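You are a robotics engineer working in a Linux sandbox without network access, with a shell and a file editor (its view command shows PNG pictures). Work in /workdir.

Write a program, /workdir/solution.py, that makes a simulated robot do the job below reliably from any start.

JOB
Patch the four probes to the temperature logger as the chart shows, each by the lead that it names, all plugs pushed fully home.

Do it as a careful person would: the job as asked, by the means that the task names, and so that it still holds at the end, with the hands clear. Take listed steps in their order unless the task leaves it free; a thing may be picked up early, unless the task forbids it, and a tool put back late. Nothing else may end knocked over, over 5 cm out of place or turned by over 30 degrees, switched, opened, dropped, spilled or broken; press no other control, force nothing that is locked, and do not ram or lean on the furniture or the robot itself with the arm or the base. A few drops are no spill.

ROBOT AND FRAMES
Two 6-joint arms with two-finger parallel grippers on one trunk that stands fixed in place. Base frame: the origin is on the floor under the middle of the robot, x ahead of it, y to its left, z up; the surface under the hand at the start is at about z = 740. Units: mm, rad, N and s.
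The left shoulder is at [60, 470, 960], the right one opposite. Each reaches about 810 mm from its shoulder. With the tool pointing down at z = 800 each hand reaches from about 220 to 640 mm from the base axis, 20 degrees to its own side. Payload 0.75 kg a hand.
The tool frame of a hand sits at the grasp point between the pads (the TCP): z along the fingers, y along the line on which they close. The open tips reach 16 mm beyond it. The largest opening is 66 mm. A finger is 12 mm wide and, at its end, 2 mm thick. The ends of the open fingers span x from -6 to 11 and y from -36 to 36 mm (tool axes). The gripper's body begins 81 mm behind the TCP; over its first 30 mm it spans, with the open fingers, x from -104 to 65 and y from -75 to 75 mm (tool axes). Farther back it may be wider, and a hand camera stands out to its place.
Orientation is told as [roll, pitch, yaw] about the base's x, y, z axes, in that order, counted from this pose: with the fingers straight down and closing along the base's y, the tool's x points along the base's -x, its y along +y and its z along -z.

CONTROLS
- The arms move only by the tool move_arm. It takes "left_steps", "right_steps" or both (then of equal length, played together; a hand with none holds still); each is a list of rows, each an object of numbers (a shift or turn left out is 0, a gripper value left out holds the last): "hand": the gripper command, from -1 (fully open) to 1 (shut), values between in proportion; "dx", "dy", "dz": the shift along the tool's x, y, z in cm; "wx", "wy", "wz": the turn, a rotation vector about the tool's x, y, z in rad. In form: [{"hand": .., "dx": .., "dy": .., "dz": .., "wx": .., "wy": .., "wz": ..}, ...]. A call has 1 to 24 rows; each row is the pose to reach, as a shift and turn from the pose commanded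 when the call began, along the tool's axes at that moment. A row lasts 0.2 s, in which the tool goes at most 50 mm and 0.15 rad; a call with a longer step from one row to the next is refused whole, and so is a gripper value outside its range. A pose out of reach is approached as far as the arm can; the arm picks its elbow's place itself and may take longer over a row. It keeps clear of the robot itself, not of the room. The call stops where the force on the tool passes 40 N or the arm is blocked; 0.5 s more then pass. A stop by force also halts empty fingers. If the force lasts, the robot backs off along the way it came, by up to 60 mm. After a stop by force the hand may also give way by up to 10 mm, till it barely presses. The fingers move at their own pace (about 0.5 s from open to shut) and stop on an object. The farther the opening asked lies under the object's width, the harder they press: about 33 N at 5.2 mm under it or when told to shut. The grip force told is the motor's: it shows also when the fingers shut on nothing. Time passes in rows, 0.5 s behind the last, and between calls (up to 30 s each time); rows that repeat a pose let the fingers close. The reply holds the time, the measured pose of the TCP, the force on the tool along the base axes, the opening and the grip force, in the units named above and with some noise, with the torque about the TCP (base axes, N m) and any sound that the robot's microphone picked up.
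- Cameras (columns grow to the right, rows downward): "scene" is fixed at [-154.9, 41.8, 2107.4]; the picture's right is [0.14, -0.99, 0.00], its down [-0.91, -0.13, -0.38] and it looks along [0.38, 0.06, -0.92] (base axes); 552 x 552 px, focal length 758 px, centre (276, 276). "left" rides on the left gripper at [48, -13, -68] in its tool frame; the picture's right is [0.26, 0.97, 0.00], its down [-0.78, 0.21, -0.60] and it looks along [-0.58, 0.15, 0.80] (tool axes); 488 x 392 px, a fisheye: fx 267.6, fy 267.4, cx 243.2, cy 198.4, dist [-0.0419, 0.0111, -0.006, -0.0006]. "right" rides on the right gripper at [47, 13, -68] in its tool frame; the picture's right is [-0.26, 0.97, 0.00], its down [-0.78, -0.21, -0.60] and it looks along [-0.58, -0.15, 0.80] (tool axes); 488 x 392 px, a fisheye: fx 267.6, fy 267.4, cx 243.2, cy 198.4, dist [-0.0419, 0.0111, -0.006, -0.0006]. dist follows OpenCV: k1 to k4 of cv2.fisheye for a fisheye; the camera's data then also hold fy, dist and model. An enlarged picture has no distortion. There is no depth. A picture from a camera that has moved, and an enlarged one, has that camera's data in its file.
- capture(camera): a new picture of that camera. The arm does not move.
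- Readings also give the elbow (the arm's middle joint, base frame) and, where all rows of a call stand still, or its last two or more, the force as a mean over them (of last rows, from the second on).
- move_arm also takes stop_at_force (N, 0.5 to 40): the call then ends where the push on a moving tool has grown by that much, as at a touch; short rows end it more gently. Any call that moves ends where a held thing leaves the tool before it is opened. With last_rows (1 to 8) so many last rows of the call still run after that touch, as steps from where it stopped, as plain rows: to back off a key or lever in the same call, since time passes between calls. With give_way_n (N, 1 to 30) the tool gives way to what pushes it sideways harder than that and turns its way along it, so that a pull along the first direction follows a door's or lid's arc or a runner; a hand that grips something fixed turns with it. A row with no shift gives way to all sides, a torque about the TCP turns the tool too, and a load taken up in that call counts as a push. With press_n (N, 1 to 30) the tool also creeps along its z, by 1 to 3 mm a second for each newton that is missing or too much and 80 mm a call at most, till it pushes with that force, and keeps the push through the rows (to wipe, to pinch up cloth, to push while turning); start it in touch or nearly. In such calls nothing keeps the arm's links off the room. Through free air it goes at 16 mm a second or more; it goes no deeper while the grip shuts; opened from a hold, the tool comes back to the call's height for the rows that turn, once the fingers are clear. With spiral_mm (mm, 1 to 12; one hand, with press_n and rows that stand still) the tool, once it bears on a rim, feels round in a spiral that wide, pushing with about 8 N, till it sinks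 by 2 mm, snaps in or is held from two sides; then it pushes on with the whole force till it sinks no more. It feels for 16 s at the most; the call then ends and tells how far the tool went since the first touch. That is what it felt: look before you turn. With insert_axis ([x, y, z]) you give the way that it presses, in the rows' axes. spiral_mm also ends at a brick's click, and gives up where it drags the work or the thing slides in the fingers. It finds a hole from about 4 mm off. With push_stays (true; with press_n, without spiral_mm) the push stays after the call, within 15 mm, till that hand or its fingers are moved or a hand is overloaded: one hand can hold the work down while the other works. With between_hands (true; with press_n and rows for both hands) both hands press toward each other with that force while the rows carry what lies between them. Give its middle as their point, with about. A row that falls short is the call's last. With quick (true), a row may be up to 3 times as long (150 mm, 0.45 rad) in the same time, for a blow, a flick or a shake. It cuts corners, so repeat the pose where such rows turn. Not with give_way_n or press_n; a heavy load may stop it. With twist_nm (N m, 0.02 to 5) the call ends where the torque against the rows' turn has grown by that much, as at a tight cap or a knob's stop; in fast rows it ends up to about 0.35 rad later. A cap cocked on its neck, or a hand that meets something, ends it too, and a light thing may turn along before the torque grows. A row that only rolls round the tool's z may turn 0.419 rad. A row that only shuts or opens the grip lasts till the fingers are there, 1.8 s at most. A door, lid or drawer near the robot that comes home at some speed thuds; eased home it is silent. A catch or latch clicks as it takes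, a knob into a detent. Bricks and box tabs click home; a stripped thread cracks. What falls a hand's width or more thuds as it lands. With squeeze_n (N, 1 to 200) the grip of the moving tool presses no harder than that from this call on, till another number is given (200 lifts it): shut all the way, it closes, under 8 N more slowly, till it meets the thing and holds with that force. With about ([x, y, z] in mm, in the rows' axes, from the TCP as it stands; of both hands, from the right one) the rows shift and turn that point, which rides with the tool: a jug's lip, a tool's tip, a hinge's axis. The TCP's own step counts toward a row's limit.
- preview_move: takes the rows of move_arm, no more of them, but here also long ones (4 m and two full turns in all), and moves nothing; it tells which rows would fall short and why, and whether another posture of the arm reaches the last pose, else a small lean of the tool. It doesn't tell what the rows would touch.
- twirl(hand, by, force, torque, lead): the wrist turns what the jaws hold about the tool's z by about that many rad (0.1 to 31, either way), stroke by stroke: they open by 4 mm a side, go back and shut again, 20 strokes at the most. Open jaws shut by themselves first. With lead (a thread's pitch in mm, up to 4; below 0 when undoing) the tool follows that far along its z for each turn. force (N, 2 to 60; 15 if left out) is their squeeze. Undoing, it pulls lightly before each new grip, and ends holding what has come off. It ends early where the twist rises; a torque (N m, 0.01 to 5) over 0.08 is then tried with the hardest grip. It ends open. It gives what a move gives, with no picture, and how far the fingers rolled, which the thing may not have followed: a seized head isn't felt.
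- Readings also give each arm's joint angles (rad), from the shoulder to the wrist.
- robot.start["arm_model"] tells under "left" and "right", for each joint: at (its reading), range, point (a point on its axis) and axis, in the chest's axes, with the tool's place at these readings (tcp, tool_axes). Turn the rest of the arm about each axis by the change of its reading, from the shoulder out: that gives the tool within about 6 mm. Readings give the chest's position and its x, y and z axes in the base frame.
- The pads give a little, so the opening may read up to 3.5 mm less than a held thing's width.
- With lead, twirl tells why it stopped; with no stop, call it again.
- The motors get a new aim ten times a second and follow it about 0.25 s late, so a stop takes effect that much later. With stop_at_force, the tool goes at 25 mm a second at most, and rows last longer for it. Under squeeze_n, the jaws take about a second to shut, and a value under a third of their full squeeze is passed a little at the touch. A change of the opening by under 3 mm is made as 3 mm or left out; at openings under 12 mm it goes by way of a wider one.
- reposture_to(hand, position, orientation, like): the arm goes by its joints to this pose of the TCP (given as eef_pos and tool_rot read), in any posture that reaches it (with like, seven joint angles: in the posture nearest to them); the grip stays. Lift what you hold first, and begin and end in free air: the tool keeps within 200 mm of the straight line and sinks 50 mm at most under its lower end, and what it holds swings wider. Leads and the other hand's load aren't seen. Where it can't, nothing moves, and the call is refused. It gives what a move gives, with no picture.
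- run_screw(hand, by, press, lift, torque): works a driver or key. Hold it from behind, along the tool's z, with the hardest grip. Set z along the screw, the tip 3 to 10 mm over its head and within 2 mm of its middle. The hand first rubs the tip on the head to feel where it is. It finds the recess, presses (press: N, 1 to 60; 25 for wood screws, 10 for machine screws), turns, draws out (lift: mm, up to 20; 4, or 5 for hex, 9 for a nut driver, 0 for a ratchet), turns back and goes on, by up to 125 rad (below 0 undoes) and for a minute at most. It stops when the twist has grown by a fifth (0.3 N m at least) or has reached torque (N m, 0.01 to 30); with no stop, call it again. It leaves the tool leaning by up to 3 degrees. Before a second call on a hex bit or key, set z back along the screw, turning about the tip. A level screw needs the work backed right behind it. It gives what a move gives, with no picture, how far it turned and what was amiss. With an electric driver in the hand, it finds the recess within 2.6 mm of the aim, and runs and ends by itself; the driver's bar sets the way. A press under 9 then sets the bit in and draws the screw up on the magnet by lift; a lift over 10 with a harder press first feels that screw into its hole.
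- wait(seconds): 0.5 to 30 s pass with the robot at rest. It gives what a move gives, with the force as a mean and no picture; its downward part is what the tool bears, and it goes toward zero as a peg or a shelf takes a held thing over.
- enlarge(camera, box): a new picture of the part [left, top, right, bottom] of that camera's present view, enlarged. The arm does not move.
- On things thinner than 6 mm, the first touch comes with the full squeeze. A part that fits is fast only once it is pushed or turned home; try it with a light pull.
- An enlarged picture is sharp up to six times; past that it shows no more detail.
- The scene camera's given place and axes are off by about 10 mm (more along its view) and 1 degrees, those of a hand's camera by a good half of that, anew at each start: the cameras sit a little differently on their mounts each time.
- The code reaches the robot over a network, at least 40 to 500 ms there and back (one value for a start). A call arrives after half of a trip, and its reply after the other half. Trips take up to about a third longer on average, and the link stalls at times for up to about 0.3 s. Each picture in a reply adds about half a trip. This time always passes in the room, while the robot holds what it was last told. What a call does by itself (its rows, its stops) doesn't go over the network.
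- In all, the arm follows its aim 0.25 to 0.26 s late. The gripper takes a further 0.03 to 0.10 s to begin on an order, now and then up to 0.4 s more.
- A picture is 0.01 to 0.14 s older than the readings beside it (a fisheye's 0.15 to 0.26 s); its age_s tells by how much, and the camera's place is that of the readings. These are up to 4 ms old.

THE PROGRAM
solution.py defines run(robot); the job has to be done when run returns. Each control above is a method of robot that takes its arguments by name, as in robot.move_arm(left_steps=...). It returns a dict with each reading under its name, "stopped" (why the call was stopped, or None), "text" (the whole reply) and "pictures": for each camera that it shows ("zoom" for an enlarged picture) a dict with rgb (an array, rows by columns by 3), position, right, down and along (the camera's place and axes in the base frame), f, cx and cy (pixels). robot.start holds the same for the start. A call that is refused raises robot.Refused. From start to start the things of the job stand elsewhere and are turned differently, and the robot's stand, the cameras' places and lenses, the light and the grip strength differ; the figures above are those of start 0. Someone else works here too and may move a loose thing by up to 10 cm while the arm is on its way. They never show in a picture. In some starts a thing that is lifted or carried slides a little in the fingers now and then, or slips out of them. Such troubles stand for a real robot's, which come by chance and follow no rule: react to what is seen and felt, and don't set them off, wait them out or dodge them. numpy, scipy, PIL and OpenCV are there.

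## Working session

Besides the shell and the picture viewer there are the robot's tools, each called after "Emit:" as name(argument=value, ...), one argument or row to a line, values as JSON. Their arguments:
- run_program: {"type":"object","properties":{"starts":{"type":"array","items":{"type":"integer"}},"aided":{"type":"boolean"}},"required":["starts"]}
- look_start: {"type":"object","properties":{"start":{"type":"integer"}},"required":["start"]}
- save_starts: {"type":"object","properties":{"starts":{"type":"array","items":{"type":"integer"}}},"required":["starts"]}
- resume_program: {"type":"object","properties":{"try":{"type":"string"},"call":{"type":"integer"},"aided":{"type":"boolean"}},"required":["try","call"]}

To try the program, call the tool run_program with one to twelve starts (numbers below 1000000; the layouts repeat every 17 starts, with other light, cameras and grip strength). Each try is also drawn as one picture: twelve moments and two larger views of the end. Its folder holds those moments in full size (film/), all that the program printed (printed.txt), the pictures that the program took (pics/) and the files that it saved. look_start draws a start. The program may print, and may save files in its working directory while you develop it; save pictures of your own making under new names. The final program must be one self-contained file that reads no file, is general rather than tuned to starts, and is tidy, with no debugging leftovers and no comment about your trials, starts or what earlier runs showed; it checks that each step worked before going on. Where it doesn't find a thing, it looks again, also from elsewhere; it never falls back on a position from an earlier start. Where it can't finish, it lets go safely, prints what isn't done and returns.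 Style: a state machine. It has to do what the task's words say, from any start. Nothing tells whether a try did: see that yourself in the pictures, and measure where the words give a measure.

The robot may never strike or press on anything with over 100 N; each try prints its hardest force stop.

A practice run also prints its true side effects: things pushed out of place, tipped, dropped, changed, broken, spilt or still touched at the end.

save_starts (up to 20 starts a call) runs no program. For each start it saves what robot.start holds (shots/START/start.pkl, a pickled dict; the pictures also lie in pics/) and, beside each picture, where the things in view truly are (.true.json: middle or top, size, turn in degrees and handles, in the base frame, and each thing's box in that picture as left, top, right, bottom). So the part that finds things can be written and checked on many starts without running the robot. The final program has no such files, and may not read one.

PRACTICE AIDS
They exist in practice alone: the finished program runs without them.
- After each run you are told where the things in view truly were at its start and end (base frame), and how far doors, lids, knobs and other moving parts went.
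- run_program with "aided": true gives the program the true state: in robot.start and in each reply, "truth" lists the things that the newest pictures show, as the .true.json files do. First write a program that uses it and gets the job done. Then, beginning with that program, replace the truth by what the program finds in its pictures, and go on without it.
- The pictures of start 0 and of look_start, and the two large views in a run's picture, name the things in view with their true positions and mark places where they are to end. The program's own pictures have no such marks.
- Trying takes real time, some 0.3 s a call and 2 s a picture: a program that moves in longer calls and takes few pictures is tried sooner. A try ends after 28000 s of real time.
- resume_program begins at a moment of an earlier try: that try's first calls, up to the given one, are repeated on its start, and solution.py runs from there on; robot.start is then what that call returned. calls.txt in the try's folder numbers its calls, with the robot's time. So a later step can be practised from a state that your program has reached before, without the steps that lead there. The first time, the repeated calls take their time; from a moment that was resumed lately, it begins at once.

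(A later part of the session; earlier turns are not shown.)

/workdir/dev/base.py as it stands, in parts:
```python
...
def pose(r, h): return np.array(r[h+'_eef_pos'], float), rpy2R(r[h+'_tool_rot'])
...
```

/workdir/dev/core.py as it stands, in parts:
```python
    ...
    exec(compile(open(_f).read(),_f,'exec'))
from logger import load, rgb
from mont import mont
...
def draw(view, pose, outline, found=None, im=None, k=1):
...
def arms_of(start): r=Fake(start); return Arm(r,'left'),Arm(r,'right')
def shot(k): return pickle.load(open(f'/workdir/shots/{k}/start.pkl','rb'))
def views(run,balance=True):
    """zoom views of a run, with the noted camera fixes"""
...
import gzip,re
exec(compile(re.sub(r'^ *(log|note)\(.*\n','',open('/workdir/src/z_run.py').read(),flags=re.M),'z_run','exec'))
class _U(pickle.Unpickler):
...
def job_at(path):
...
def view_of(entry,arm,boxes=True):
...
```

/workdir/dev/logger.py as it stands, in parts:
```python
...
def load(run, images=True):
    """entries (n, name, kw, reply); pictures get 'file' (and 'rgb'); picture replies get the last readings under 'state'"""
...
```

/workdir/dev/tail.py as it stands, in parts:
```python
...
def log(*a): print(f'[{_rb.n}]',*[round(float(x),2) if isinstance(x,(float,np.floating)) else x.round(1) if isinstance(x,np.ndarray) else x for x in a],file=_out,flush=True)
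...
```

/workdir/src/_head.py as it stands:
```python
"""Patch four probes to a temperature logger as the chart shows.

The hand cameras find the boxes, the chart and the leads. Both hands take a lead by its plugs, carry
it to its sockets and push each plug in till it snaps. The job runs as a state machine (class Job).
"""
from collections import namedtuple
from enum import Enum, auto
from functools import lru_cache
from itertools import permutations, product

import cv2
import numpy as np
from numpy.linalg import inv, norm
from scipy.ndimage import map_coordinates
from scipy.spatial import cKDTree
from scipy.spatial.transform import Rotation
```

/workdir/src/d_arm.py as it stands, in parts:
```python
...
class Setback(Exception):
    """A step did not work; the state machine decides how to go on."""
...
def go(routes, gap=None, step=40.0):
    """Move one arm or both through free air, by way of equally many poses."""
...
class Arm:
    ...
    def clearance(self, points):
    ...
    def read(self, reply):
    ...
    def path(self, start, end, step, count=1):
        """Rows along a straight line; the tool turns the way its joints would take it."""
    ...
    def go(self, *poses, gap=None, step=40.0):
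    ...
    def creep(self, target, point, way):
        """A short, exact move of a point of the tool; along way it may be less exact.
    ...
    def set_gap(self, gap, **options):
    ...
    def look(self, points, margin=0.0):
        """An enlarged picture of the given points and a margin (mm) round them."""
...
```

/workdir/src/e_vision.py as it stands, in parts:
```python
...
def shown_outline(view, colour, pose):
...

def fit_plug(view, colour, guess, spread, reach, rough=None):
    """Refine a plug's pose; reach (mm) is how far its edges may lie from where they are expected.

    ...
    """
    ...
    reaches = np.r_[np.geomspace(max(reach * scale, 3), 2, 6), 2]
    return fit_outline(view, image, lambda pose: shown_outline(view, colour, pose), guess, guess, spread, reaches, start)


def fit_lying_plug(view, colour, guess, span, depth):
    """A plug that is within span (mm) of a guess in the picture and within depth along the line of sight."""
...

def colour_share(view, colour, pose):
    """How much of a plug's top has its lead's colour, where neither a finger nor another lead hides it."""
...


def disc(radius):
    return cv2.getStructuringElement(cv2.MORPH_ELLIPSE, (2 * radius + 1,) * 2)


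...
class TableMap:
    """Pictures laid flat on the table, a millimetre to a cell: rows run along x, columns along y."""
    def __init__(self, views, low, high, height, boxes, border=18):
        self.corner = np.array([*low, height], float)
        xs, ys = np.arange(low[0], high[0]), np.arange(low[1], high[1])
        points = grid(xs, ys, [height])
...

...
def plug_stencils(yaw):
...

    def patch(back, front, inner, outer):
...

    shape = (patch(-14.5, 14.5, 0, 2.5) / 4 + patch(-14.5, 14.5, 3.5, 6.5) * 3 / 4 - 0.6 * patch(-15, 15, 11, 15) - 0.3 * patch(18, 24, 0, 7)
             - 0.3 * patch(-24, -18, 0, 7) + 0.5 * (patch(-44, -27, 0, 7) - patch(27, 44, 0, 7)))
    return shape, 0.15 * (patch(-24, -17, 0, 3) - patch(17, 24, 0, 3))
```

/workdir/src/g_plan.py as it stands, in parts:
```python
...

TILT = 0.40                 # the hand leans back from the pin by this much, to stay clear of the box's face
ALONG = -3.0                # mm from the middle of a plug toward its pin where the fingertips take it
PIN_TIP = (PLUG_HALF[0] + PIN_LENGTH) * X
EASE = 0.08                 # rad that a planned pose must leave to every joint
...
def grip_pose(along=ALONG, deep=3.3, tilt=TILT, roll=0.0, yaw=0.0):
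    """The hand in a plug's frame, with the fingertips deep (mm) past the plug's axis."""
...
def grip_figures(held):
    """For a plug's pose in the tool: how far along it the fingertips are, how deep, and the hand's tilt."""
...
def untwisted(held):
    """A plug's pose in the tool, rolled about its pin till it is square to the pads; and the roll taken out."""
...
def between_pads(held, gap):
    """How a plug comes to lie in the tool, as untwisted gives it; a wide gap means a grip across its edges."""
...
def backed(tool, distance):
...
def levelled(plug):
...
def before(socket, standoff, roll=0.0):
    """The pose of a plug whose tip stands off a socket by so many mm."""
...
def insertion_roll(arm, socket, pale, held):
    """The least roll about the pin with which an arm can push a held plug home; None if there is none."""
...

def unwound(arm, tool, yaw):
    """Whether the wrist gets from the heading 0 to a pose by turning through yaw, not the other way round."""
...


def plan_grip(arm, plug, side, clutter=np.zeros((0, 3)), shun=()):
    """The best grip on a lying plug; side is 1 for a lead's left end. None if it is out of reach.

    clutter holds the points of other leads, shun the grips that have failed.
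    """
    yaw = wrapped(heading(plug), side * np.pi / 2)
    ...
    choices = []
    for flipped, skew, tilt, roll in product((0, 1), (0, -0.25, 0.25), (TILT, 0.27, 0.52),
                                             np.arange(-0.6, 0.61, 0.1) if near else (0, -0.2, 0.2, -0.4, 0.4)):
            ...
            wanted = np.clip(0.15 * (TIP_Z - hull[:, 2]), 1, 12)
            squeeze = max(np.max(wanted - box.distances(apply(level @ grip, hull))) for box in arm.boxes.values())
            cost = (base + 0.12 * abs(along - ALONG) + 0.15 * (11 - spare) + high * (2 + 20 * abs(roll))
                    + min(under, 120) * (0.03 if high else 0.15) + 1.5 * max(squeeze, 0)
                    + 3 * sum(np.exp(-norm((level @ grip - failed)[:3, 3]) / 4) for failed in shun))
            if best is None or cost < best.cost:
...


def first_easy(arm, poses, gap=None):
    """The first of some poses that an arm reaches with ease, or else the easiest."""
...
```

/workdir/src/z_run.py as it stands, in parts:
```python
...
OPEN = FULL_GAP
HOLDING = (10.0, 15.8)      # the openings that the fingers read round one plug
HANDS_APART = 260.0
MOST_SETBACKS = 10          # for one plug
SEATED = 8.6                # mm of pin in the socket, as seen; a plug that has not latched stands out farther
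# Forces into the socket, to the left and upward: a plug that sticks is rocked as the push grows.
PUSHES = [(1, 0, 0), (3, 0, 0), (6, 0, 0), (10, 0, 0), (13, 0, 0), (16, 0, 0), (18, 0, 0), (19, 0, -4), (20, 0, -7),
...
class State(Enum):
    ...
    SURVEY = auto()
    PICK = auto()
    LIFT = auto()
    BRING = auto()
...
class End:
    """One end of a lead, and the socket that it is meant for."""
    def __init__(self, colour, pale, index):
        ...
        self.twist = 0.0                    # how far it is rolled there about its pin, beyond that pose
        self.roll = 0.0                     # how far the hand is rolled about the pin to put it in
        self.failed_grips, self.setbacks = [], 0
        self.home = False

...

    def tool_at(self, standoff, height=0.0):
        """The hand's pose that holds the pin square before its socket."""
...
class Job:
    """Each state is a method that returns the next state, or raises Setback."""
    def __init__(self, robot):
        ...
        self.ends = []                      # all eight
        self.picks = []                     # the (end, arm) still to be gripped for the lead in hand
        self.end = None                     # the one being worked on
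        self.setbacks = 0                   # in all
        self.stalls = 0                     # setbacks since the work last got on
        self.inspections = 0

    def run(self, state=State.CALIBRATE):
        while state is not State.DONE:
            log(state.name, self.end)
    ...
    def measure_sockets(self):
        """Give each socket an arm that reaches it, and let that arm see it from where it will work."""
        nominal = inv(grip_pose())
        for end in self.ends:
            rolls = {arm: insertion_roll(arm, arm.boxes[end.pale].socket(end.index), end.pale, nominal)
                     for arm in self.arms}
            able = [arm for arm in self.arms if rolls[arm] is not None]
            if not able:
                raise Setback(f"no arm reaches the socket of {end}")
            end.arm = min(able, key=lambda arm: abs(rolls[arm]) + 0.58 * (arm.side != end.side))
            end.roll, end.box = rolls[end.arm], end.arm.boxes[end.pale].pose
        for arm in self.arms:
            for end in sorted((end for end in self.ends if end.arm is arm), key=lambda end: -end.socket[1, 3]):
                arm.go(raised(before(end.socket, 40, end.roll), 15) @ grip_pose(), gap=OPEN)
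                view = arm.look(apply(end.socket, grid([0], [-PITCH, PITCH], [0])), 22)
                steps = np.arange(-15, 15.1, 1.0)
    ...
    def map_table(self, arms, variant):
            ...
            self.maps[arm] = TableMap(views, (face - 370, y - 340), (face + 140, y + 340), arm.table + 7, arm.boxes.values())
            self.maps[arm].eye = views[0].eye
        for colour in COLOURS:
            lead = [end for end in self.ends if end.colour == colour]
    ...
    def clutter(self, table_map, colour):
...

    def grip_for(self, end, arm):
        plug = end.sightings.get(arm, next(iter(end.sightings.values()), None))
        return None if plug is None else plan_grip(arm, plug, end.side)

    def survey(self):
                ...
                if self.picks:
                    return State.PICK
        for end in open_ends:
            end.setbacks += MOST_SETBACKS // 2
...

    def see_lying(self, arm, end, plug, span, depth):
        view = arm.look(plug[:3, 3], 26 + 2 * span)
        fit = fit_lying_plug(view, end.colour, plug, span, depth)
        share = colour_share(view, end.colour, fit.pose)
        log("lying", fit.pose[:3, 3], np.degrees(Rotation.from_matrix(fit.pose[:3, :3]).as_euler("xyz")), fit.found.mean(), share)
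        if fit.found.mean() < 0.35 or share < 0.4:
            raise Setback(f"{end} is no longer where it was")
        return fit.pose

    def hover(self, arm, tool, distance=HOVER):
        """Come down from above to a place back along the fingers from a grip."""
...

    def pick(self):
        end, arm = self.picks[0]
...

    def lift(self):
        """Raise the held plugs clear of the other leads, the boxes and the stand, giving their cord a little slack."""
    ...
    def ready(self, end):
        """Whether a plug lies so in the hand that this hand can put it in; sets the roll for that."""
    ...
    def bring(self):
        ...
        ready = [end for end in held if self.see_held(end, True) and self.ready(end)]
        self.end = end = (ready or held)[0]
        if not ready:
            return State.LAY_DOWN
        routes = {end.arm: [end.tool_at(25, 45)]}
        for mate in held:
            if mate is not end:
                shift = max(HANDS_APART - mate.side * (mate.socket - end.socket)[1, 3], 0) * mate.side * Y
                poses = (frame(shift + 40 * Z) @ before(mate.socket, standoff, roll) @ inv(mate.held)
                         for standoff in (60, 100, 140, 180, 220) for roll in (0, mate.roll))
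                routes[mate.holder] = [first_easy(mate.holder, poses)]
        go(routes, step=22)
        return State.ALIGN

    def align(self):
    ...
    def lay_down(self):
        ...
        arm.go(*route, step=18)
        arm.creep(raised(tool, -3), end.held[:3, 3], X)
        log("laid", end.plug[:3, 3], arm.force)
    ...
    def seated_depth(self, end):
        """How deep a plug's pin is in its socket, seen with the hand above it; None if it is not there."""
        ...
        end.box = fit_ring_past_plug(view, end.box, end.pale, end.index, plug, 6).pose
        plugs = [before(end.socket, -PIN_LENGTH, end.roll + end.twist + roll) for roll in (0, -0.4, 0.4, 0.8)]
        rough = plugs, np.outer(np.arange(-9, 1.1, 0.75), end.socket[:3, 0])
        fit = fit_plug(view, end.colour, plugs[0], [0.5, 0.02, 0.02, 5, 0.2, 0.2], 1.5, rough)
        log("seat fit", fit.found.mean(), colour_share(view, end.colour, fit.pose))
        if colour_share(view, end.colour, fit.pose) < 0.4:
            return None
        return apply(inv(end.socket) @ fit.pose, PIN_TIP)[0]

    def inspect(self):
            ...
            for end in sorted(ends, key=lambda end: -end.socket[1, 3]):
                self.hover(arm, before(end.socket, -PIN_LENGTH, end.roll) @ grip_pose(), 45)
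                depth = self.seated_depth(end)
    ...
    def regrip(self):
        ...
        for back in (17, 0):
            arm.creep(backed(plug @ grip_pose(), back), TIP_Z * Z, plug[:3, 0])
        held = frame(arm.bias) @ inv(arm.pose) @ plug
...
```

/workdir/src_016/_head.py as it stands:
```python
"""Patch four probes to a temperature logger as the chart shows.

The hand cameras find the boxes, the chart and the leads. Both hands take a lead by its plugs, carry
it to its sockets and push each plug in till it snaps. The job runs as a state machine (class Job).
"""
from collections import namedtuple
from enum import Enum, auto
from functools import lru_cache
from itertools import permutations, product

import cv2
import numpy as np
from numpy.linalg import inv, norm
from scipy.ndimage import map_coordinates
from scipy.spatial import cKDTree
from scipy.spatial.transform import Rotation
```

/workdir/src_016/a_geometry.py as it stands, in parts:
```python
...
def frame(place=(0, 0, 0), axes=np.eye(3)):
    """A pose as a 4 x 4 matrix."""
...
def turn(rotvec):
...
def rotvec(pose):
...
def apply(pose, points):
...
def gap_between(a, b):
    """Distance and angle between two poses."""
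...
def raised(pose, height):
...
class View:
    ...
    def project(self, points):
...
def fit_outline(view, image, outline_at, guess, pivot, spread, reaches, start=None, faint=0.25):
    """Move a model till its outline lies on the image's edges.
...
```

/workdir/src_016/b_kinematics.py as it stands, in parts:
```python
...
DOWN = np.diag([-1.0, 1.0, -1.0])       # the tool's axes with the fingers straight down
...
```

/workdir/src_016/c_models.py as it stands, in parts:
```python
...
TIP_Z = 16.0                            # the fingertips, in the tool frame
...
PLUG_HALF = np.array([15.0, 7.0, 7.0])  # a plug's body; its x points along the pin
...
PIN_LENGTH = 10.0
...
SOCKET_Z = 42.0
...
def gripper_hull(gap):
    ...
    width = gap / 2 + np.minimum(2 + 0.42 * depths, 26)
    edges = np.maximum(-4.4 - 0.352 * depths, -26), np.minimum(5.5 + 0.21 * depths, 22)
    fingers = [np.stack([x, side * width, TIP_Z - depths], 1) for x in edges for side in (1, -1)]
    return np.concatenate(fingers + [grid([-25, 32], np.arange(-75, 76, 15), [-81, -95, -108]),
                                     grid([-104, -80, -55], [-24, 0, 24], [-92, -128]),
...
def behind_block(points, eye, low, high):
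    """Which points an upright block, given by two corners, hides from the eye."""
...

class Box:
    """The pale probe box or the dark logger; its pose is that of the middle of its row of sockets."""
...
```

```bash
cd /workdir && rm -rf src_018 && cp -r src src_018 && python3 - <<'E'
import re
def sub(f,a,b,cnt=1):
    s=open(f).read(); assert s.count(a)>=1,(f,a); assert cnt!=1 or s.count(a)==1,(f,a,s.count(a)); open(f,'w').write(s.replace(a,b))
f='src/c_models.py'
s=open(f).read()
s=s[:s.index('class Box:')]+'''class Block:
    """An upright block, given by two corners in the frame of its pose."""

    def __init__(self, pose, low, high):
        self.pose, self.low, self.high = pose, np.array(low), np.array(high)

    def hides(self, points, eye, margin=0.0):
        """Which points the block hides, with its face put forward by a margin."""
        to_block = inv(self.pose)
        return behind_block(apply(to_block, points), apply(to_block, eye), self.low - margin * X, self.high)

    def distances(self, points):
        """How far points are from the block; below 0 inside it."""
        local = apply(inv(self.pose), points)
        outside = np.maximum(self.low - local, local - self.high)
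        return norm(np.maximum(outside, 0), axis=-1) + np.minimum(outside.max(-1), 0)


class Box(Block):
    """The pale probe box or the dark logger; its pose is that of the middle of its row of sockets."""

    def __init__(self, pose, pale):
        depth, height = (80, 95) if pale else (120, 130)
        super().__init__(pose, (0, -122, -SOCKET_Z - 30), (depth, 122, height - SOCKET_Z))
        self.pale = pale

    def socket(self, index):
        return self.pose @ frame(socket_place(index))

    def plug_in(self, index):
        """The space that a seated plug and the start of its cord take up."""
        return Block(self.socket(index), (-46, -8, -9), (0, 8, 8))
'''
open(f,'w').write(s)
sub(f,'''    edges = np.maximum(-4.4 - 0.352 * depths, -26), np.minimum(5.5 + 0.21 * depths, 22)
    fingers = [np.stack([x, side * width, TIP_Z - depths], 1) for x in edges for side in (1, -1)]
''','''    lines = np.linspace(np.maximum(-4.4 - 0.352 * depths, -26), np.minimum(5.5 + 0.21 * depths, 22), 3)
    fingers = [np.stack([x, side * width, TIP_Z - depths], 1) for x in lines for side in (1, -1)]
''')

f='src/e_vision.py'
sub(f,'''def disc(radius):''','''def made_out(view, colour, fit):
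    """Whether a fit shows a plug; glare can take most of the colour off its top."""
    share = colour_share(view, colour, fit.pose)
    log("  found", fit.found.mean(), "share", share)
    return share > 0.1 and fit.found.mean() + 0.3 * share > 0.58


def disc(radius):''')
sub(f,'''        self.corner = np.array([*low, height], float)
''','''        self.corner, self.eye = np.array([*low, height], float), views[0].eye
''')
sub(f,'''    shape = (patch(-14.5, 14.5, 0, 2.5) / 4 + patch(-14.5, 14.5, 3.5, 6.5) * 3 / 4 - 0.6 * patch(-15, 15, 11, 15) - 0.3 * patch(18, 24, 0, 7)
             - 0.3 * patch(-24, -18, 0, 7) + 0.5 * (patch(-44, -27, 0, 7) - patch(27, 44, 0, 7)))
    return shape, 0.15 * (patch(-24, -17, 0, 3) - patch(17, 24, 0, 3))
''','''    body = 0.25 * patch(-14.5, 14.5, 0, 2.5) + 0.75 * patch(-14.5, 14.5, 3.5, 6.5)
    bare = 0.6 * patch(-15, 15, 11, 15) + 0.3 * patch(18, 24, 0, 7) + 0.3 * patch(-24, -18, 0, 7)
    cord = 0.5 * (patch(-44, -27, 0, 7) - patch(27, 44, 0, 7))
    return body - bare + cord, 0.15 * (patch(-24, -17, 0, 3) - patch(17, 24, 0, 3))
''')
sub(f,'''    return fit_outline(view, image, lambda pose: shown_outline(view, colour, pose), guess, guess, spread, reaches, start)
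''','''    return fit_outline(view, image, lambda pose: shown_outline(view, colour, pose),
                       guess, guess if pivot is None else pivot, spread, reaches, start)
''')
sub(f,'def fit_plug(view, colour, guess, spread, reach, rough=None):','def fit_plug(view, colour, guess, spread, reach, rough=None, pivot=None):')
sub(f,'''def colour_share(view''','''def fit_seated_plug(view, colour, home):
    """A plug in its socket, which it may stand out of, and where it has some play about its pin."""
    poses = [home @ turn(roll * X) for roll in (0, -0.4, 0.4, 0.8)]
    shifts = np.outer(np.arange(-9, 1.1, 0.75), home[:3, 0])
    return fit_plug(view, colour, home, [0.5, 0.03, 0.06, 5, 0.2, 0.2], 2, (poses, shifts), home @ frame(20 * X))


def colour_share(view''')

f='src/g_plan.py'
sub(f,'''TILT = 0.40                 # the hand leans back from the pin by this much, to stay clear of the box's face
''','''TILT = 0.40                 # the hand leans back from the pin by this much, to stay clear of the box's face
TILTS = (0.27, TILT, 0.55)  # the steepest reaches farthest
''')
sub(f,'''def unwound(arm''','''def as_carried(along, tilt):
    """A plug's pose in the tool after a planned grip: the cord's pull takes some of the tilt out."""
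    return inv(grip_pose(along + 2, 4.5, tilt - 0.11))


def unwound(arm''')
sub(f,'''def plan_grip(arm, plug, side, clutter=np.zeros((0, 3)), shun=()):
    """The best grip on a lying plug; side is 1 for a lead's left end. None if it is out of reach.

    clutter holds the points of other leads, shun the grips that have failed.
    """''','''def plan_grip(arm, plug, side, obstacles, suits, clutter=np.zeros((0, 3)), shun=()):
    """The best grip on a lying plug; side is 1 for a lead's left end. None if it is out of reach.

    suits(along, tilt) tells whether a grip will do for putting the plug in; clutter holds the points
    of other leads, shun the grips that have failed.
    """''')
sub(f,"(TILT, 0.27, 0.52),","TILTS,")
sub(f,'''            squeeze = max(np.max(wanted - box.distances(apply(level @ grip, hull))) for box in arm.boxes.values())
            cost = (base + 0.12 * abs(along - ALONG) + 0.15 * (11 - spare) + high * (2 + 20 * abs(roll))
                    + min(under, 120) * (0.03 if high else 0.15) + 1.5 * max(squeeze, 0)
''','''            squeeze = max(np.max(wanted - block.distances(apply(level @ grip, hull))) for block in obstacles)
            cost = (base + 0.12 * abs(along - ALONG) + 0.4 * (11 - spare) + high * (2 + 20 * abs(roll))
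                    + min(under, 120) * (0.03 if high else 0.15) + 1.5 * max(squeeze, 0)
                    + 6 * (not flipped and not suits(along, tilt))
''')

f='src/z_run.py'
sub(f,'''HANDS_APART = 260.0
''','''HANDS_APART = 260.0
MOST_APART = 470.0          # the two plugs of a lead, with some slack left in its cord
CRAMPED = 65.0              # a plug that lies nearer to a box's face is hard to grip under a seated one
''')
sub(f,'''    PICK = auto()
''','''    APPROACH = auto()
    GRIP = auto()
''')
sub(f,'''        self.failed_grips, self.setbacks = [], 0
''','''        self.grip, self.failed_grips, self.setbacks = None, [], 0
        self.in_the_way = False             # to be moved aside before another lead is put in
''')
sub(f,'''        nominal = inv(grip_pose())
        for end in self.ends:
            rolls = {arm: insertion_roll(arm, arm.boxes[end.pale].socket(end.index), end.pale, nominal)
                     for arm in self.arms}
            able = [arm for arm in self.arms if rolls[arm] is not None]
            if not able:
                raise Setback(f"no arm reaches the socket of {end}")
            end.arm = min(able, key=lambda arm: abs(rolls[arm]) + 0.58 * (arm.side != end.side))
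            end.roll, end.box = rolls[end.arm], end.arm.boxes[end.pale].pose
''','''        for end in self.ends:
            ways = []
            for arm, tilt in product(self.arms, TILTS[1:]):
                socket = arm.boxes[end.pale].socket(end.index)
                roll = insertion_roll(arm, frame(8 * X) @ socket, end.pale, as_carried(ALONG, tilt))
                if roll is not None:
                    ways.append((abs(roll) + 0.5 * (arm.side != end.side) + tilt, arm, tilt, roll))
            if not ways:
                raise Setback(f"no arm reaches the socket of {end}")
            _, end.arm, end.tilt, end.roll = min(ways, key=lambda way: way[0])
            end.box = end.arm.boxes[end.pale].pose
''')
sub(f,"arm.go(raised(before(end.socket, 40, end.roll), 15) @ grip_pose(), gap=OPEN)","arm.go(raised(before(end.socket, 40, end.roll), 15) @ grip_pose(tilt=end.tilt), gap=OPEN)")
sub(f,'''        self.roll = 0.0                     # how far the hand is rolled about the pin to put it in
''','''        self.tilt, self.roll = TILT, 0.0    # how the hand leans, and is rolled about the pin, to put it in
''')
sub(f,'''            self.maps[arm].eye = views[0].eye
''','')
sub(f,'''    def grip_for(self, end, arm):
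        plug = end.sightings.get(arm, next(iter(end.sightings.values()), None))
        return None if plug is None else plan_grip(arm, plug, end.side)
''','''    def grip_for(self, end, arm, **more):
        """The best grip of an arm on a plug where it was last seen; None if it is out of sight or reach."""
        if not end.sightings:
            return None
        boxes = {**arm.boxes, **{near.pale: Box(near.box, near.pale) for near in self.ends if near.arm is arm}}
        seated = [boxes[other.pale].plug_in(other.index) for other in self.ends if other.home]

        @lru_cache(maxsize=None)
        def suits(along, tilt):
            return arm is not end.arm or insertion_roll(arm, end.socket, end.pale, as_carried(along, tilt)) is not None

        return plan_grip(arm, end.sighting(arm), end.side, [*boxes.values(), *seated], suits, **more)

    def hands_for(self, ends):
        """Pairs of a plug and an arm that can grip it, each arm once at most."""
        picks = []
        for end in ends:
            first = end.arm if self.mate(end).home else self.arms[end.side < 0]
            free = [arm for arm in (first, self.other(first)) if arm not in [pick[1] for pick in picks]]
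            picks += [(end, arm) for arm in free if self.grip_for(end, arm)][:1]
        return picks

    def lies_under(self, end, lead):
        """Whether a loose plug would be hard to get at once another lead is in its sockets."""
        for arm, plug in end.sightings.items():
            for other in lead:
                x, y, _ = apply(inv(arm.boxes[other.pale].socket(other.index)), plug[:3, 3])
                if x > -CRAMPED and abs(y) < 75:
                    return True
        return False
''')
sub(f,'''    def tool_at(self''','''    def sighting(self, arm):
        """Where an arm has seen the plug lying, or else the other arm."""
        return self.sightings.get(arm, next(iter(self.sightings.values())))

    def tool_at(self''')
sub(f,'''                self.picks = []
                for end in lead:
                    first = end.arm if len(lead) == 1 else self.arms[end.side < 0]
                    free = [arm for arm in (first, self.other(first)) if arm not in [pick[1] for pick in self.picks]]
                    self.picks += [(end, arm) for arm in free if self.grip_for(end, arm)][:1]
                if self.picks:
                    return State.PICK
''','''                self.picks = self.hands_for(lead)
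                if not self.picks:
                    continue
                for end in open_ends:
                    end.in_the_way = end not in lead and end.setbacks < 4 and self.lies_under(end, lead)
                self.picks = self.hands_for([end for end in open_ends if end.in_the_way])[:1] or self.picks
                return State.APPROACH
''')
s=open(f).read()
a=s.index("    def see_lying("); b=s.index("    def hover(")
s=s[:a]+'''    def see_lying(self, arm, end, span, depth):
        """Find a lying plug anew, about where it was last seen. Returns the hand's pose for its grip."""
        plug = end.sighting(arm)
        for span in (span, span + 9):
            view = arm.look(plug[:3, 3], 26 + 2 * span)
            fit = fit_lying_plug(view, end.colour, plug, span, depth)
            log("lying", fit.pose[:3, 3], np.degrees(Rotation.from_matrix(fit.pose[:3, :3]).as_euler("xyz")))
            if made_out(view, end.colour, fit):
                end.sightings = {arm: fit.pose}
                return levelled(fit.pose) @ end.grip.tool
        raise Setback(f"{end} is no longer where it was")

'''+s[b:]
a=s.index("    def pick(self)"); b=s.index("    def lift(")
s=s[:a]+'''    def approach(self):
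        """Look at a plug and what lies round it from close by, and plan the grip."""
        end, arm = self.picks[0]
        self.end, end.grip = end, self.grip_for(end, arm)
        if end.grip is None:
            raise Setback(f"{end} is out of sight or reach")
        plug = end.sighting(arm)
        self.hover(arm, levelled(plug) @ end.grip.tool)
        view = arm.look(plug[:3, 3], 65)
        seen = TableMap([view], plug[:2, 3] - 110, plug[:2, 3] + 110, plug[2, 3], arm.boxes.values(), 6).plugs(end.colour)
        if not seen:
            raise Setback(f"{end} is no longer where it was")
        end.sightings = {arm: min(seen, key=lambda sighting: gap_between(sighting.pose, plug)[0]).pose}
        self.see_lying(arm, end, 5, 14)
        plug = end.sighting(arm)
        around = TableMap([view], plug[:2, 3] - 45, plug[:2, 3] + 45, plug[2, 3] - 4, arm.boxes.values())
        end.grip = self.grip_for(end, arm, clutter=self.clutter(around, end.colour), shun=end.failed_grips)
        if end.grip is None:
            raise Setback(f"{end} is out of reach")
        tool = levelled(plug) @ end.grip.tool
        log("grip", apply(end.grip.tool, TIP_Z * Z), Rotation.from_matrix(end.grip.tool[:3, :3] @ DOWN).as_euler("ZXY") * 57.3, end.grip.gap, end.grip.cost, arm.clearance(plug[None, :3, 3]))
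        if gap_between(arm.aim, tool)[1] > 0.35:
            self.hover(arm, tool)
            tool = self.see_lying(arm, end, 14, 8)
        arm.go(backed(tool, 42))
        return State.GRIP

    def grip(self):
        """Lower the fingers round a plug, looking on the way, and close them."""
        end, arm = self.picks[0]
        grip, tips = end.grip, TIP_Z * Z
        tool = self.see_lying(arm, end, 9, 5)
        arm.set_gap(grip.gap)
        for back in (18, 16, 14.5):
            arm.creep(backed(tool, back), tips, arm.pose[:3, 2])
            tool = self.see_lying(arm, end, 6, 2)
            log("off", apply(inv(tool) @ arm.pose, tips) - tips)
            if abs(apply(inv(tool) @ arm.pose, tips)[1]) < 0.7 * (grip.gap - grip.snug) / 2:
                break
        plug = end.sighting(arm)
        end.failed_grips.append(tool)
        if grip.rise > 0.7:
            arm.creep(backed(tool, grip.rise + 1), tips, plug[:3, 0])
            log("pre", apply(inv(tool) @ arm.pose, tips) - tips, arm.force)
            arm.set_gap(grip.snug)
        arm.creep(tool, tips, plug[:3, 0])
        log("at", apply(inv(tool) @ arm.pose, tips) - tips, arm.force)
        held = inv(arm.pose) @ plug
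        arm.set_gap(0)
        log("gap", arm.gap)
        lack = CRAMPED + 10 - arm.clearance(plug[None, :3, 3])
        if arm.gap > HOLDING[0] and lack > 20:      # drawn out along the table, it is easier to take if it slips
            arm.go(first_easy(arm, (frame([-share * lack, 0, 3]) @ arm.aim for share in (1, 0.6, 0.3))), step=10)
            log("slid", arm.gap, arm.force)
        if not HOLDING[0] < arm.gap < HOLDING[1]:
            raise Setback(f"the fingers did not close on {end} alone")
        end.holder, (end.held, end.twist) = arm, between_pads(held, arm.gap)
        arm.floor = plug[2, 3]
        end.failed_grips.pop()
        self.picks.pop(0)
        if grip.flipped or end.in_the_way:
            self.picks = []
            return State.LAY_DOWN
        return State.APPROACH if self.picks else State.LIFT

'''+s[b:]
open(f,'w').write(s)
sub(f,'''        share = colour_share(view, end.colour, fit.pose)
        log("held", apply(inv(view.tool) @ fit.pose, [0, 0, 0]), grip_figures(frame(-arm.bias) @ inv(view.tool) @ fit.pose) * [1, 1, 57.3], untwisted(inv(view.tool) @ fit.pose)[1], arm.gap, fit.found.mean(), share)
        if fit.found.mean() < 0.3 or share < 0.5:
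''','''        log("held", apply(inv(view.tool) @ fit.pose, [0, 0, 0]), grip_figures(frame(-arm.bias) @ inv(view.tool) @ fit.pose) * [1, 1, 57.3], untwisted(inv(view.tool) @ fit.pose)[1], arm.gap)
        if not made_out(view, end.colour, fit):
''')
sub(f,'''        self.end = end = (ready or held)[0]
        if not ready:
            return State.LAY_DOWN
        routes = {end.arm: [end.tool_at(25, 45)]}
        for mate in held:
            if mate is not end:
                shift = max(HANDS_APART - mate.side * (mate.socket - end.socket)[1, 3], 0) * mate.side * Y
                poses = (frame(shift + 40 * Z) @ before(mate.socket, standoff, roll) @ inv(mate.held)
                         for standoff in (60, 100, 140, 180, 220) for roll in (0, mate.roll))
                routes[mate.holder] = [first_easy(mate.holder, poses)]
        go(routes, step=22)
        return State.ALIGN
''','''        if not ready or self.stalls > 3:
            self.end = held[-1]
            return State.LAY_DOWN
        self.end = end = ready[0]
        routes = {mate.holder: [self.waiting_pose(mate, end)] for mate in held if mate is not end}
        go({end.arm: [end.tool_at(25, 45)], **routes}, step=22)
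        return State.ALIGN

    def waiting_pose(self, mate, end):
        """Where a hand holds one plug of a lead while the other one is put in."""
        side = mate.holder.side
        apart = max(HANDS_APART - side * (mate.socket - end.socket)[1, 3], 0)
        plugs = [frame([0, side * (apart + more), 40]) @ before(mate.socket, standoff, roll)
                 for more in (0, 50, 100, 150) for standoff in (60, 100, 140, 180, 220) for roll in (0, mate.roll)]
        spans = [gap_between(plug, before(end.socket, 0))[0] for plug in plugs]
        return first_easy(mate.holder, (plug @ inv(mate.held) for plug, span in zip(plugs, spans)
                                        if span <= max(MOST_APART, spans[0])))
''')
sub(f,"arm.creep(raised(tool, -3), end.held[:3, 3], X)","arm.creep(raised(tool, 2), end.held[:3, 3], X)")
sub(f,"            return State.PICK\n        self.picks = []","            return State.APPROACH\n        self.picks = []")
sub(f,'''        plugs = [before(end.socket, -PIN_LENGTH, end.roll + end.twist + roll) for roll in (0, -0.4, 0.4, 0.8)]
        rough = plugs, np.outer(np.arange(-9, 1.1, 0.75), end.socket[:3, 0])
        fit = fit_plug(view, end.colour, plugs[0], [0.5, 0.02, 0.02, 5, 0.2, 0.2], 1.5, rough)
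        log("seat fit", fit.found.mean(), colour_share(view, end.colour, fit.pose))
        if colour_share(view, end.colour, fit.pose) < 0.4:
            return None
        return apply(inv(end.socket) @ fit.pose, PIN_TIP)[0]
''','''        fit = fit_seated_plug(view, end.colour, before(end.socket, -PIN_LENGTH, end.roll + end.twist))
        return apply(inv(end.socket) @ fit.pose, PIN_TIP)[0] if made_out(view, end.colour, fit) else None
''')
sub(f,"self.hover(arm, before(end.socket, -PIN_LENGTH, end.roll) @ grip_pose(), 45)","self.hover(arm, before(end.socket, -PIN_LENGTH, end.roll) @ grip_pose(tilt=end.tilt), 45)")
sub(f,"arm.creep(backed(plug @ grip_pose(), back), TIP_Z * Z, plug[:3, 0])","arm.creep(backed(plug @ grip_pose(tilt=end.tilt), back), TIP_Z * Z, plug[:3, 0])")
E
sed -i 's/^from logger import load, rgb/from logger import load, rgb\ndef log(*a): pass/' dev/core.py
cat > dev/t17.py <<'E'
import sys; sys.path.insert(0,'/workdir/dev')
from core import *
for run in ('018_start0','018_start5','018_start13','018_start14'):
    f=sorted(glob.glob(f'runs/{run}/states/*_inspect.pkl'),key=lambda s:int(s.split('/')[-1].split('_')[0]))[0]; job=job_at(f); n0=int(f.split('/')[-1].split('_')[0])
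    lg={e[0]:e for e in load('runs/'+run,False) if e[1]=='enlarge'}
    ns=[int(l.split(']')[0][1:]) for l in open(f'runs/{run}/debug.txt') if '] inspect the' in l]
    names=[l.split('] inspect ')[1].rsplit(' ',1) for l in open(f'runs/{run}/debug.txt') if '] inspect the' in l]
    out=[]
    for n,(nm,d0) in zip(ns,names):
        end=[e for e in job.ends if str(e)==nm][0]; arm=end.arm; view=view_of(lg[n],arm); arm.look=lambda *a: view
        d=job.seated_depth(end); out.append(f'{d0.strip()}->{d and round(d,2)}')
    print(run,*out)
E
python3 dev/t17.py
```

```text
018_start0 9.84->9.23 9.97->9.57 9.73->9.67 9.81->9.63 10.19->9.86 10.3->11.22 10.26->11.73 9.73->11.42
018_start5 9.81->9.32 10.06->9.61 10.1->9.62 9.78->9.58 9.75->9.62 9.45->9.41 10.31->10.88 10.29->11.44
018_start13 8.31->10.34 10.32->11.58 10.14->11.09 9.88->9.74 9.89->9.61 9.97->9.81 9.7->9.58
018_start14 10.33->9.59 10.41->11.1 10.03->9.64 9.85->9.8 10.17->9.64 10.08->9.59 10.18->9.65 10.2->9.64
```

```bash
cd /workdir && for v in "0.02, 0.06, 5, 0.2, 0.2\], 1.5" "0.01, 0.05, 5, 0.2, 0.1\], 1.5" "0.005, 0.05, 5, 0.3, 0.1\], 2"; do sed -i -E "s/home, \[0.5, [^]]*\], [0-9.]+/home, [0.5, $v/" src/e_vision.py; grep -n "home, \[0.5" src/e_vision.py; python3 dev/t17.py; done
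```

```text
143:    return fit_plug(view, colour, home, [0.5, 0.02, 0.06, 5, 0.2, 0.2], 1.5, (poses, shifts), home @ frame(20 * X))
018_start0 9.84->9.66 9.97->9.64 9.73->9.68 9.81->9.65 10.19->10.86 10.3->11.08 10.26->11.55 9.73->9.92
018_start5 9.81->9.5 10.06->9.71 10.1->9.71 9.78->9.63 9.75->9.64 9.45->9.41 10.31->10.94 10.29->11.3
018_start13 8.31->8.74 10.32->11.09 10.14->10.71 9.88->9.76 9.89->9.66 9.97->9.83 9.7->9.59
018_start14 10.33->10.68 10.41->11.02 10.03->9.68 9.85->9.8 10.17->9.8 10.08->9.66 10.18->9.76 10.2->9.72
143:    return fit_plug(view, colour, home, [0.5, 0.01, 0.05, 5, 0.2, 0.1], 1.5, (poses, shifts), home @ frame(20 * X))
018_start0 9.84->10.24 9.97->10.15 9.73->9.67 9.81->9.69 10.19->10.73 10.3->10.89 10.26->11.14 9.73->9.72
018_start5 9.81->10.08 10.06->10.16 10.1->10.22 9.78->9.72 9.75->9.66 9.45->9.34 10.31->10.93 10.29->11.01
018_start13 8.31->8.54 10.32->10.79 10.14->10.39 9.88->9.78 9.89->9.76 9.97->9.82 9.7->9.57
018_start14 10.33->10.7 10.41->10.93 10.03->9.96 9.85->9.75 10.17->10.69 10.08->10.22 10.18->10.54 10.2->10.37
143:    return fit_plug(view, colour, home, [0.5, 0.005, 0.05, 5, 0.3, 0.1], 2, (poses, shifts), home @ frame(20 * X))
018_start0 9.84->10.24 9.97->10.16 9.73->9.69 9.81->9.8 10.19->10.69 10.3->10.8 10.26->10.94 9.73->9.68
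018_start5 9.81->10.11 10.06->10.27 10.1->10.4 9.78->9.78 9.75->9.68 9.45->9.35 10.31->10.93 10.29->10.91
018_start13 8.31->8.73 10.32->10.78 10.14->10.32 9.88->9.82 9.89->9.8 9.97->9.93 9.7->9.63
018_start14 10.33->10.71 10.41->10.9 10.03->10.16 9.85->9.79 10.17->10.65 10.08->10.35 10.18->10.6 10.2->10.44
```

```bash
cd /workdir && cat > dev/t18.py <<'E'
import sys; sys.path.insert(0,'/workdir/dev')
from core import *
ims=[]
for run,ks in (('018_start13',(0,1)),('018_start0',(6,))):
    f=sorted(glob.glob(f'runs/{run}/states/*_inspect.pkl'),key=lambda s:int(s.split('/')[-1].split('_')[0]))[0]; job=job_at(f)
    lg={e[0]:e for e in load('runs/'+run,False) if e[1]=='enlarge'}
    ns=[int(l.split(']')[0][1:]) for l in open(f'runs/{run}/debug.txt') if '] inspect the' in l]
    names=[l.split('] inspect ')[1].rsplit(' ',1) for l in open(f'runs/{run}/debug.txt') if '] inspect the' in l]
    for k in ks:
        n,nm=ns[k],names[k][0]
        end=[e for e in job.ends if str(e)==nm][0]; arm=end.arm; view=view_of(lg[n],arm); arm.look=lambda *a: view
        d=job.seated_depth(end); home=before(end.socket,-PIN_LENGTH,end.roll+end.twist); fit=fit_seated_plug(view,end.colour,home)
        print(d,np.degrees(rotvec(inv(home)@fit.pose)),(inv(home)@fit.pose)[:3,3],fit.found.mean())
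        im=draw(view,fit.pose,shown_outline(view,end.colour,fit.pose)); im=draw(view,end.box,socket_outline(end.index,end.pale),im=im)
        c=view.project(fit.pose[:3,3]).astype(int); ims.append(cv2.resize(im[max(c[1]-170,0):c[1]+190,max(c[0]-130,0):c[0]+130],(468,648)))
cv2.imwrite('dev/o.png',np.hstack(ims))
E
python3 dev/t18.py
```

```text
8.728119518043869 [4.464 0.005 1.584] [-1.262 -0.529 -0.031] 0.4662576687116564
10.779627192649677 [ 2.521 -0.014  0.619] [ 0.781 -0.189 -0.015] 0.6503067484662577
10.936714352059404 [-0.42  -0.089 -0.689] [ 0.939  0.309 -0.056] 0.593939393939394
```

View /workdir/dev/o.png

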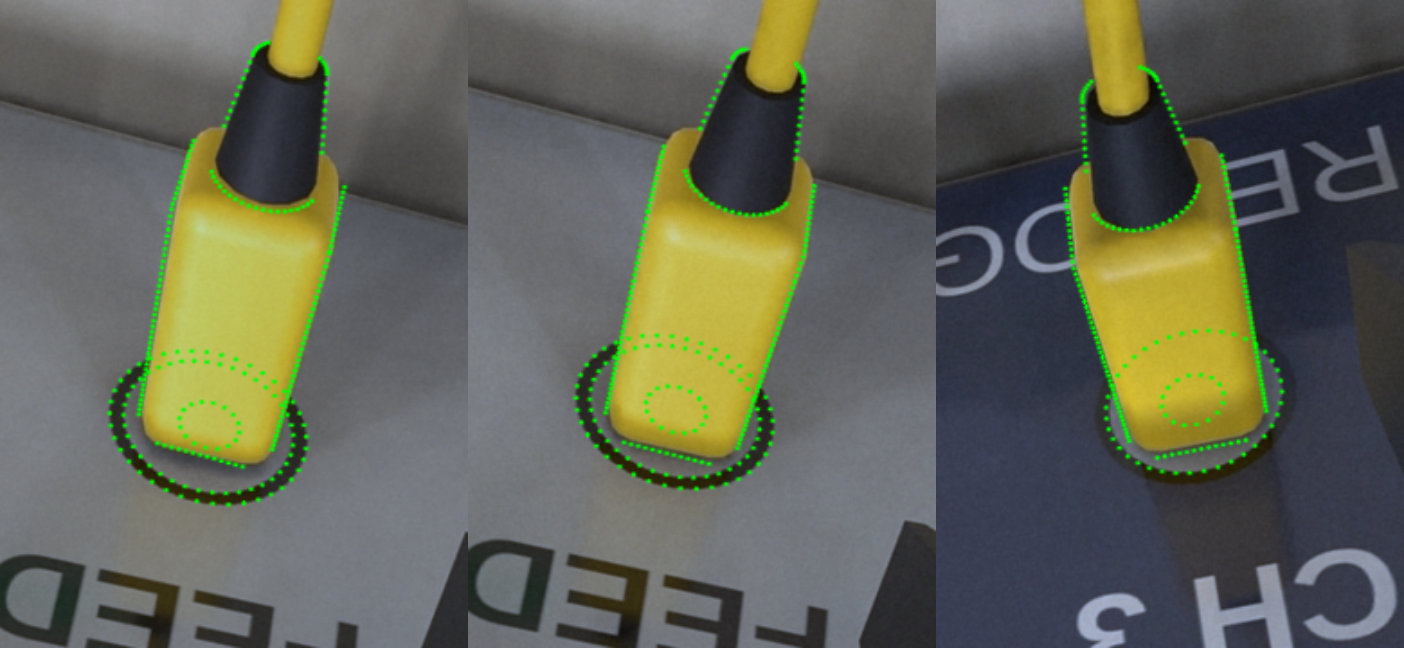

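```bash
cd /workdir && python3 - <<'E'
f='src/e_vision.py'
s=open(f).read()
a=s.index('def fit_seated_plug'); b=s.index('def colour_share')
s=s[:a]+'''def fit_seated_plug(view, colour, home):
    """A plug at its socket, and how far it stands out of its place there.

    Its distance from the camera is less sure than its bearing, so that is judged by the line of sight to its front.
    """
    poses = [home @ turn(roll * X) for roll in (0, -0.4, 0.4, 0.8)]
    shifts = np.outer(np.arange(-9, 1.1, 0.75), home[:3, 0])
    fit = fit_plug(view, colour, home, [0.5, 0.03, 0.05, 5, 1, 3], 2, (poses, shifts))
    front = PLUG_HALF[0] * X
    sight = apply(fit.pose, front) - view.eye
    meeting = np.linalg.lstsq(np.stack([home[:3, 0], sight], 1), apply(home, front) - view.eye, rcond=None)[0]
    return fit, meeting[0]


'''+s[b:]
s=s.replace('rough=None, pivot=None):','rough=None):').replace('guess, guess if pivot is None else pivot, spread','guess, guess, spread')
open(f,'w').write(s)
f='src/z_run.py'
s=open(f).read()
s=s.replace('''        fit = fit_seated_plug(view, end.colour, before(end.socket, -PIN_LENGTH, end.roll + end.twist))
        return apply(inv(end.socket) @ fit.pose, PIN_TIP)[0] if made_out(view, end.colour, fit) else None
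''','''        fit, out = fit_seated_plug(view, end.colour, before(end.socket, -PIN_LENGTH, end.roll + end.twist))
        return PIN_LENGTH - out if made_out(view, end.colour, fit) else None
''')
open(f,'w').write(s)
E
python3 dev/t17.py; sed -i 's/fit=fit_seated_plug(view,end.colour,home)/fit=fit_seated_plug(view,end.colour,home)[0]/' dev/t18.py; python3 dev/t18.py
```

```text
018_start0 9.84->9.65 9.97->9.8 9.73->9.79 9.81->9.77 10.19->9.93 10.3->9.73 10.26->9.76 9.73->9.81
018_start5 9.81->9.66 10.06->9.9 10.1->9.94 9.78->9.88 9.75->9.88 9.45->9.65 10.31->9.71 10.29->9.96
018_start13 8.31->8.97 10.32->9.9 10.14->9.94 9.88->9.91 9.89->9.69 9.97->9.73 9.7->9.82
018_start14 10.33->9.96 10.41->9.99 10.03->9.9 9.85->9.88 10.17->9.97 10.08->9.89 10.18->9.93 10.2->9.94
8.97180502639525 [ 0.301 -3.113  1.247] [ 1.196 -0.415 -2.965] 0.9207317073170732
9.904320596193118 [0.213 0.26  0.341] [ 2.575  0.084 -2.553] 0.9325153374233128
9.762351526238996 [ 0.726  0.932 -0.462] [ 2.083  0.277 -1.656] 0.803680981595092
```

```bash
cd /workdir && sed -i 's/^SEATED = 8.6 /SEATED = 9.2 /' src/z_run.py && python3 dev/build.py && python3 -m pyflakes solution.py 2>/dev/null | head; cat > dev/t19.py <<'E'
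import sys; sys.path.insert(0,'/workdir/dev')
from core import *
import time
data=pickle.load(open('dev/layouts.pkl','rb'))
chart={'yellow':(0,2),'red':(1,0),'blue':(2,3),'green':(3,1)}
for k,(pb,lb,found) in data.items():
    job=Job.__new__(Job); job.left,job.right=job.arms=arms_of(shot(k))
    for a in job.arms: a.boxes={True:Box(pb,True),False:Box(lb,False)}
    job.ends=[End(c,p,i) for c,s in chart.items() for p,i in zip((True,False),s)]
    class Stop(Exception): pass
    def stop(*a,**k): raise Stop
    for a in job.arms: a.go=stop
    try: job.measure_sockets()
    except Stop: pass
    except Setback as e: print(k,e); continue
    line=f'{k:2d} '+' '.join(f"{e.colour[0]}{int(e.side<0)}:{e.arm.name[0]}{e.tilt}/{e.roll:.2f}" for e in job.ends if e.arm.side!=e.side or e.tilt!=TILT or abs(e.roll)>.01)+' |'
    t=time.time()
    for e in job.ends:
        if (e.colour,int(e.side<0)) in found:
            a=job.arms[e.side<0]; P=found[e.colour,int(e.side<0)].copy(); P[2,3]=a.table+7; e.sightings={a:P}; g=job.grip_for(e,a)
            if g is None: line+=f' {e.colour[0]}{int(e.side<0)}:NONE'
            elif g.cost>3:
                r=Rotation.from_matrix(g.tool[:3,:3]@DOWN).as_euler('ZXY'); line+=f' {e.colour[0]}{int(e.side<0)}(y{r[0]:.1f} r{r[1]:.1f} t{-r[2]:.2f} c{g.cost:.0f})'
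    print(line,f'{time.time()-t:.1f}s')
E
python3 dev/t19.py
```

```text
 0 r1:r0.4/0.45 g1:r0.4/0.15 | y0(y-0.0 r-0.3 t0.27 c4) y1(y3.1 r0.0 t0.40 c12) b0(y-0.2 r-0.4 t0.40 c13) 1.8s
 1  | y0(y-0.2 r-0.4 t0.40 c9) b1(y0.2 r0.3 t0.40 c4) 1.5s
 2 r1:r0.4/0.15 | b0(y-0.0 r-0.5 t0.40 c4) 0.7s
 3 r1:r0.4/0.10 | 0.1s
 4  | y0(y-0.0 r-0.4 t0.40 c3) y1(y0.2 r0.4 t0.40 c5) 0.9s
 5 r1:r0.4/0.20 | y1(y2.9 r-0.6 t0.40 c34) b0(y-0.2 r-0.2 t0.40 c3) 1.4s
 6 y1:r0.4/0.10 r1:l0.4/0.00 g1:r0.55/0.25 | y0(y-0.2 r-0.4 t0.40 c5) y1(y0.2 r0.4 t0.40 c5) 0.8s
 7 r1:r0.4/0.40 g1:r0.4/0.10 | b0(y-0.0 r-0.4 t0.40 c4) b1(y0.2 r0.4 t0.40 c5) 0.9s
 8  | y0(y0.0 r-0.3 t0.40 c4) b1(y0.2 r0.3 t0.40 c4) 1.0s
 9 g0:l0.4/-0.05 | y0(y-0.2 r-0.2 t0.40 c3) 0.3s
10  | 0.1s
11  | y1(y0.3 r0.5 t0.40 c6) 0.3s
12 r1:r0.4/0.10 | b0(y-0.0 r-0.4 t0.40 c4) 0.4s
13 y1:r0.55/0.55 r1:l0.4/0.00 b1:r0.55/0.20 g1:l0.55/-0.05 | y0(y-0.0 r-0.4 t0.40 c3) y1(y3.1 r0.0 t0.40 c12) 0.4s
```

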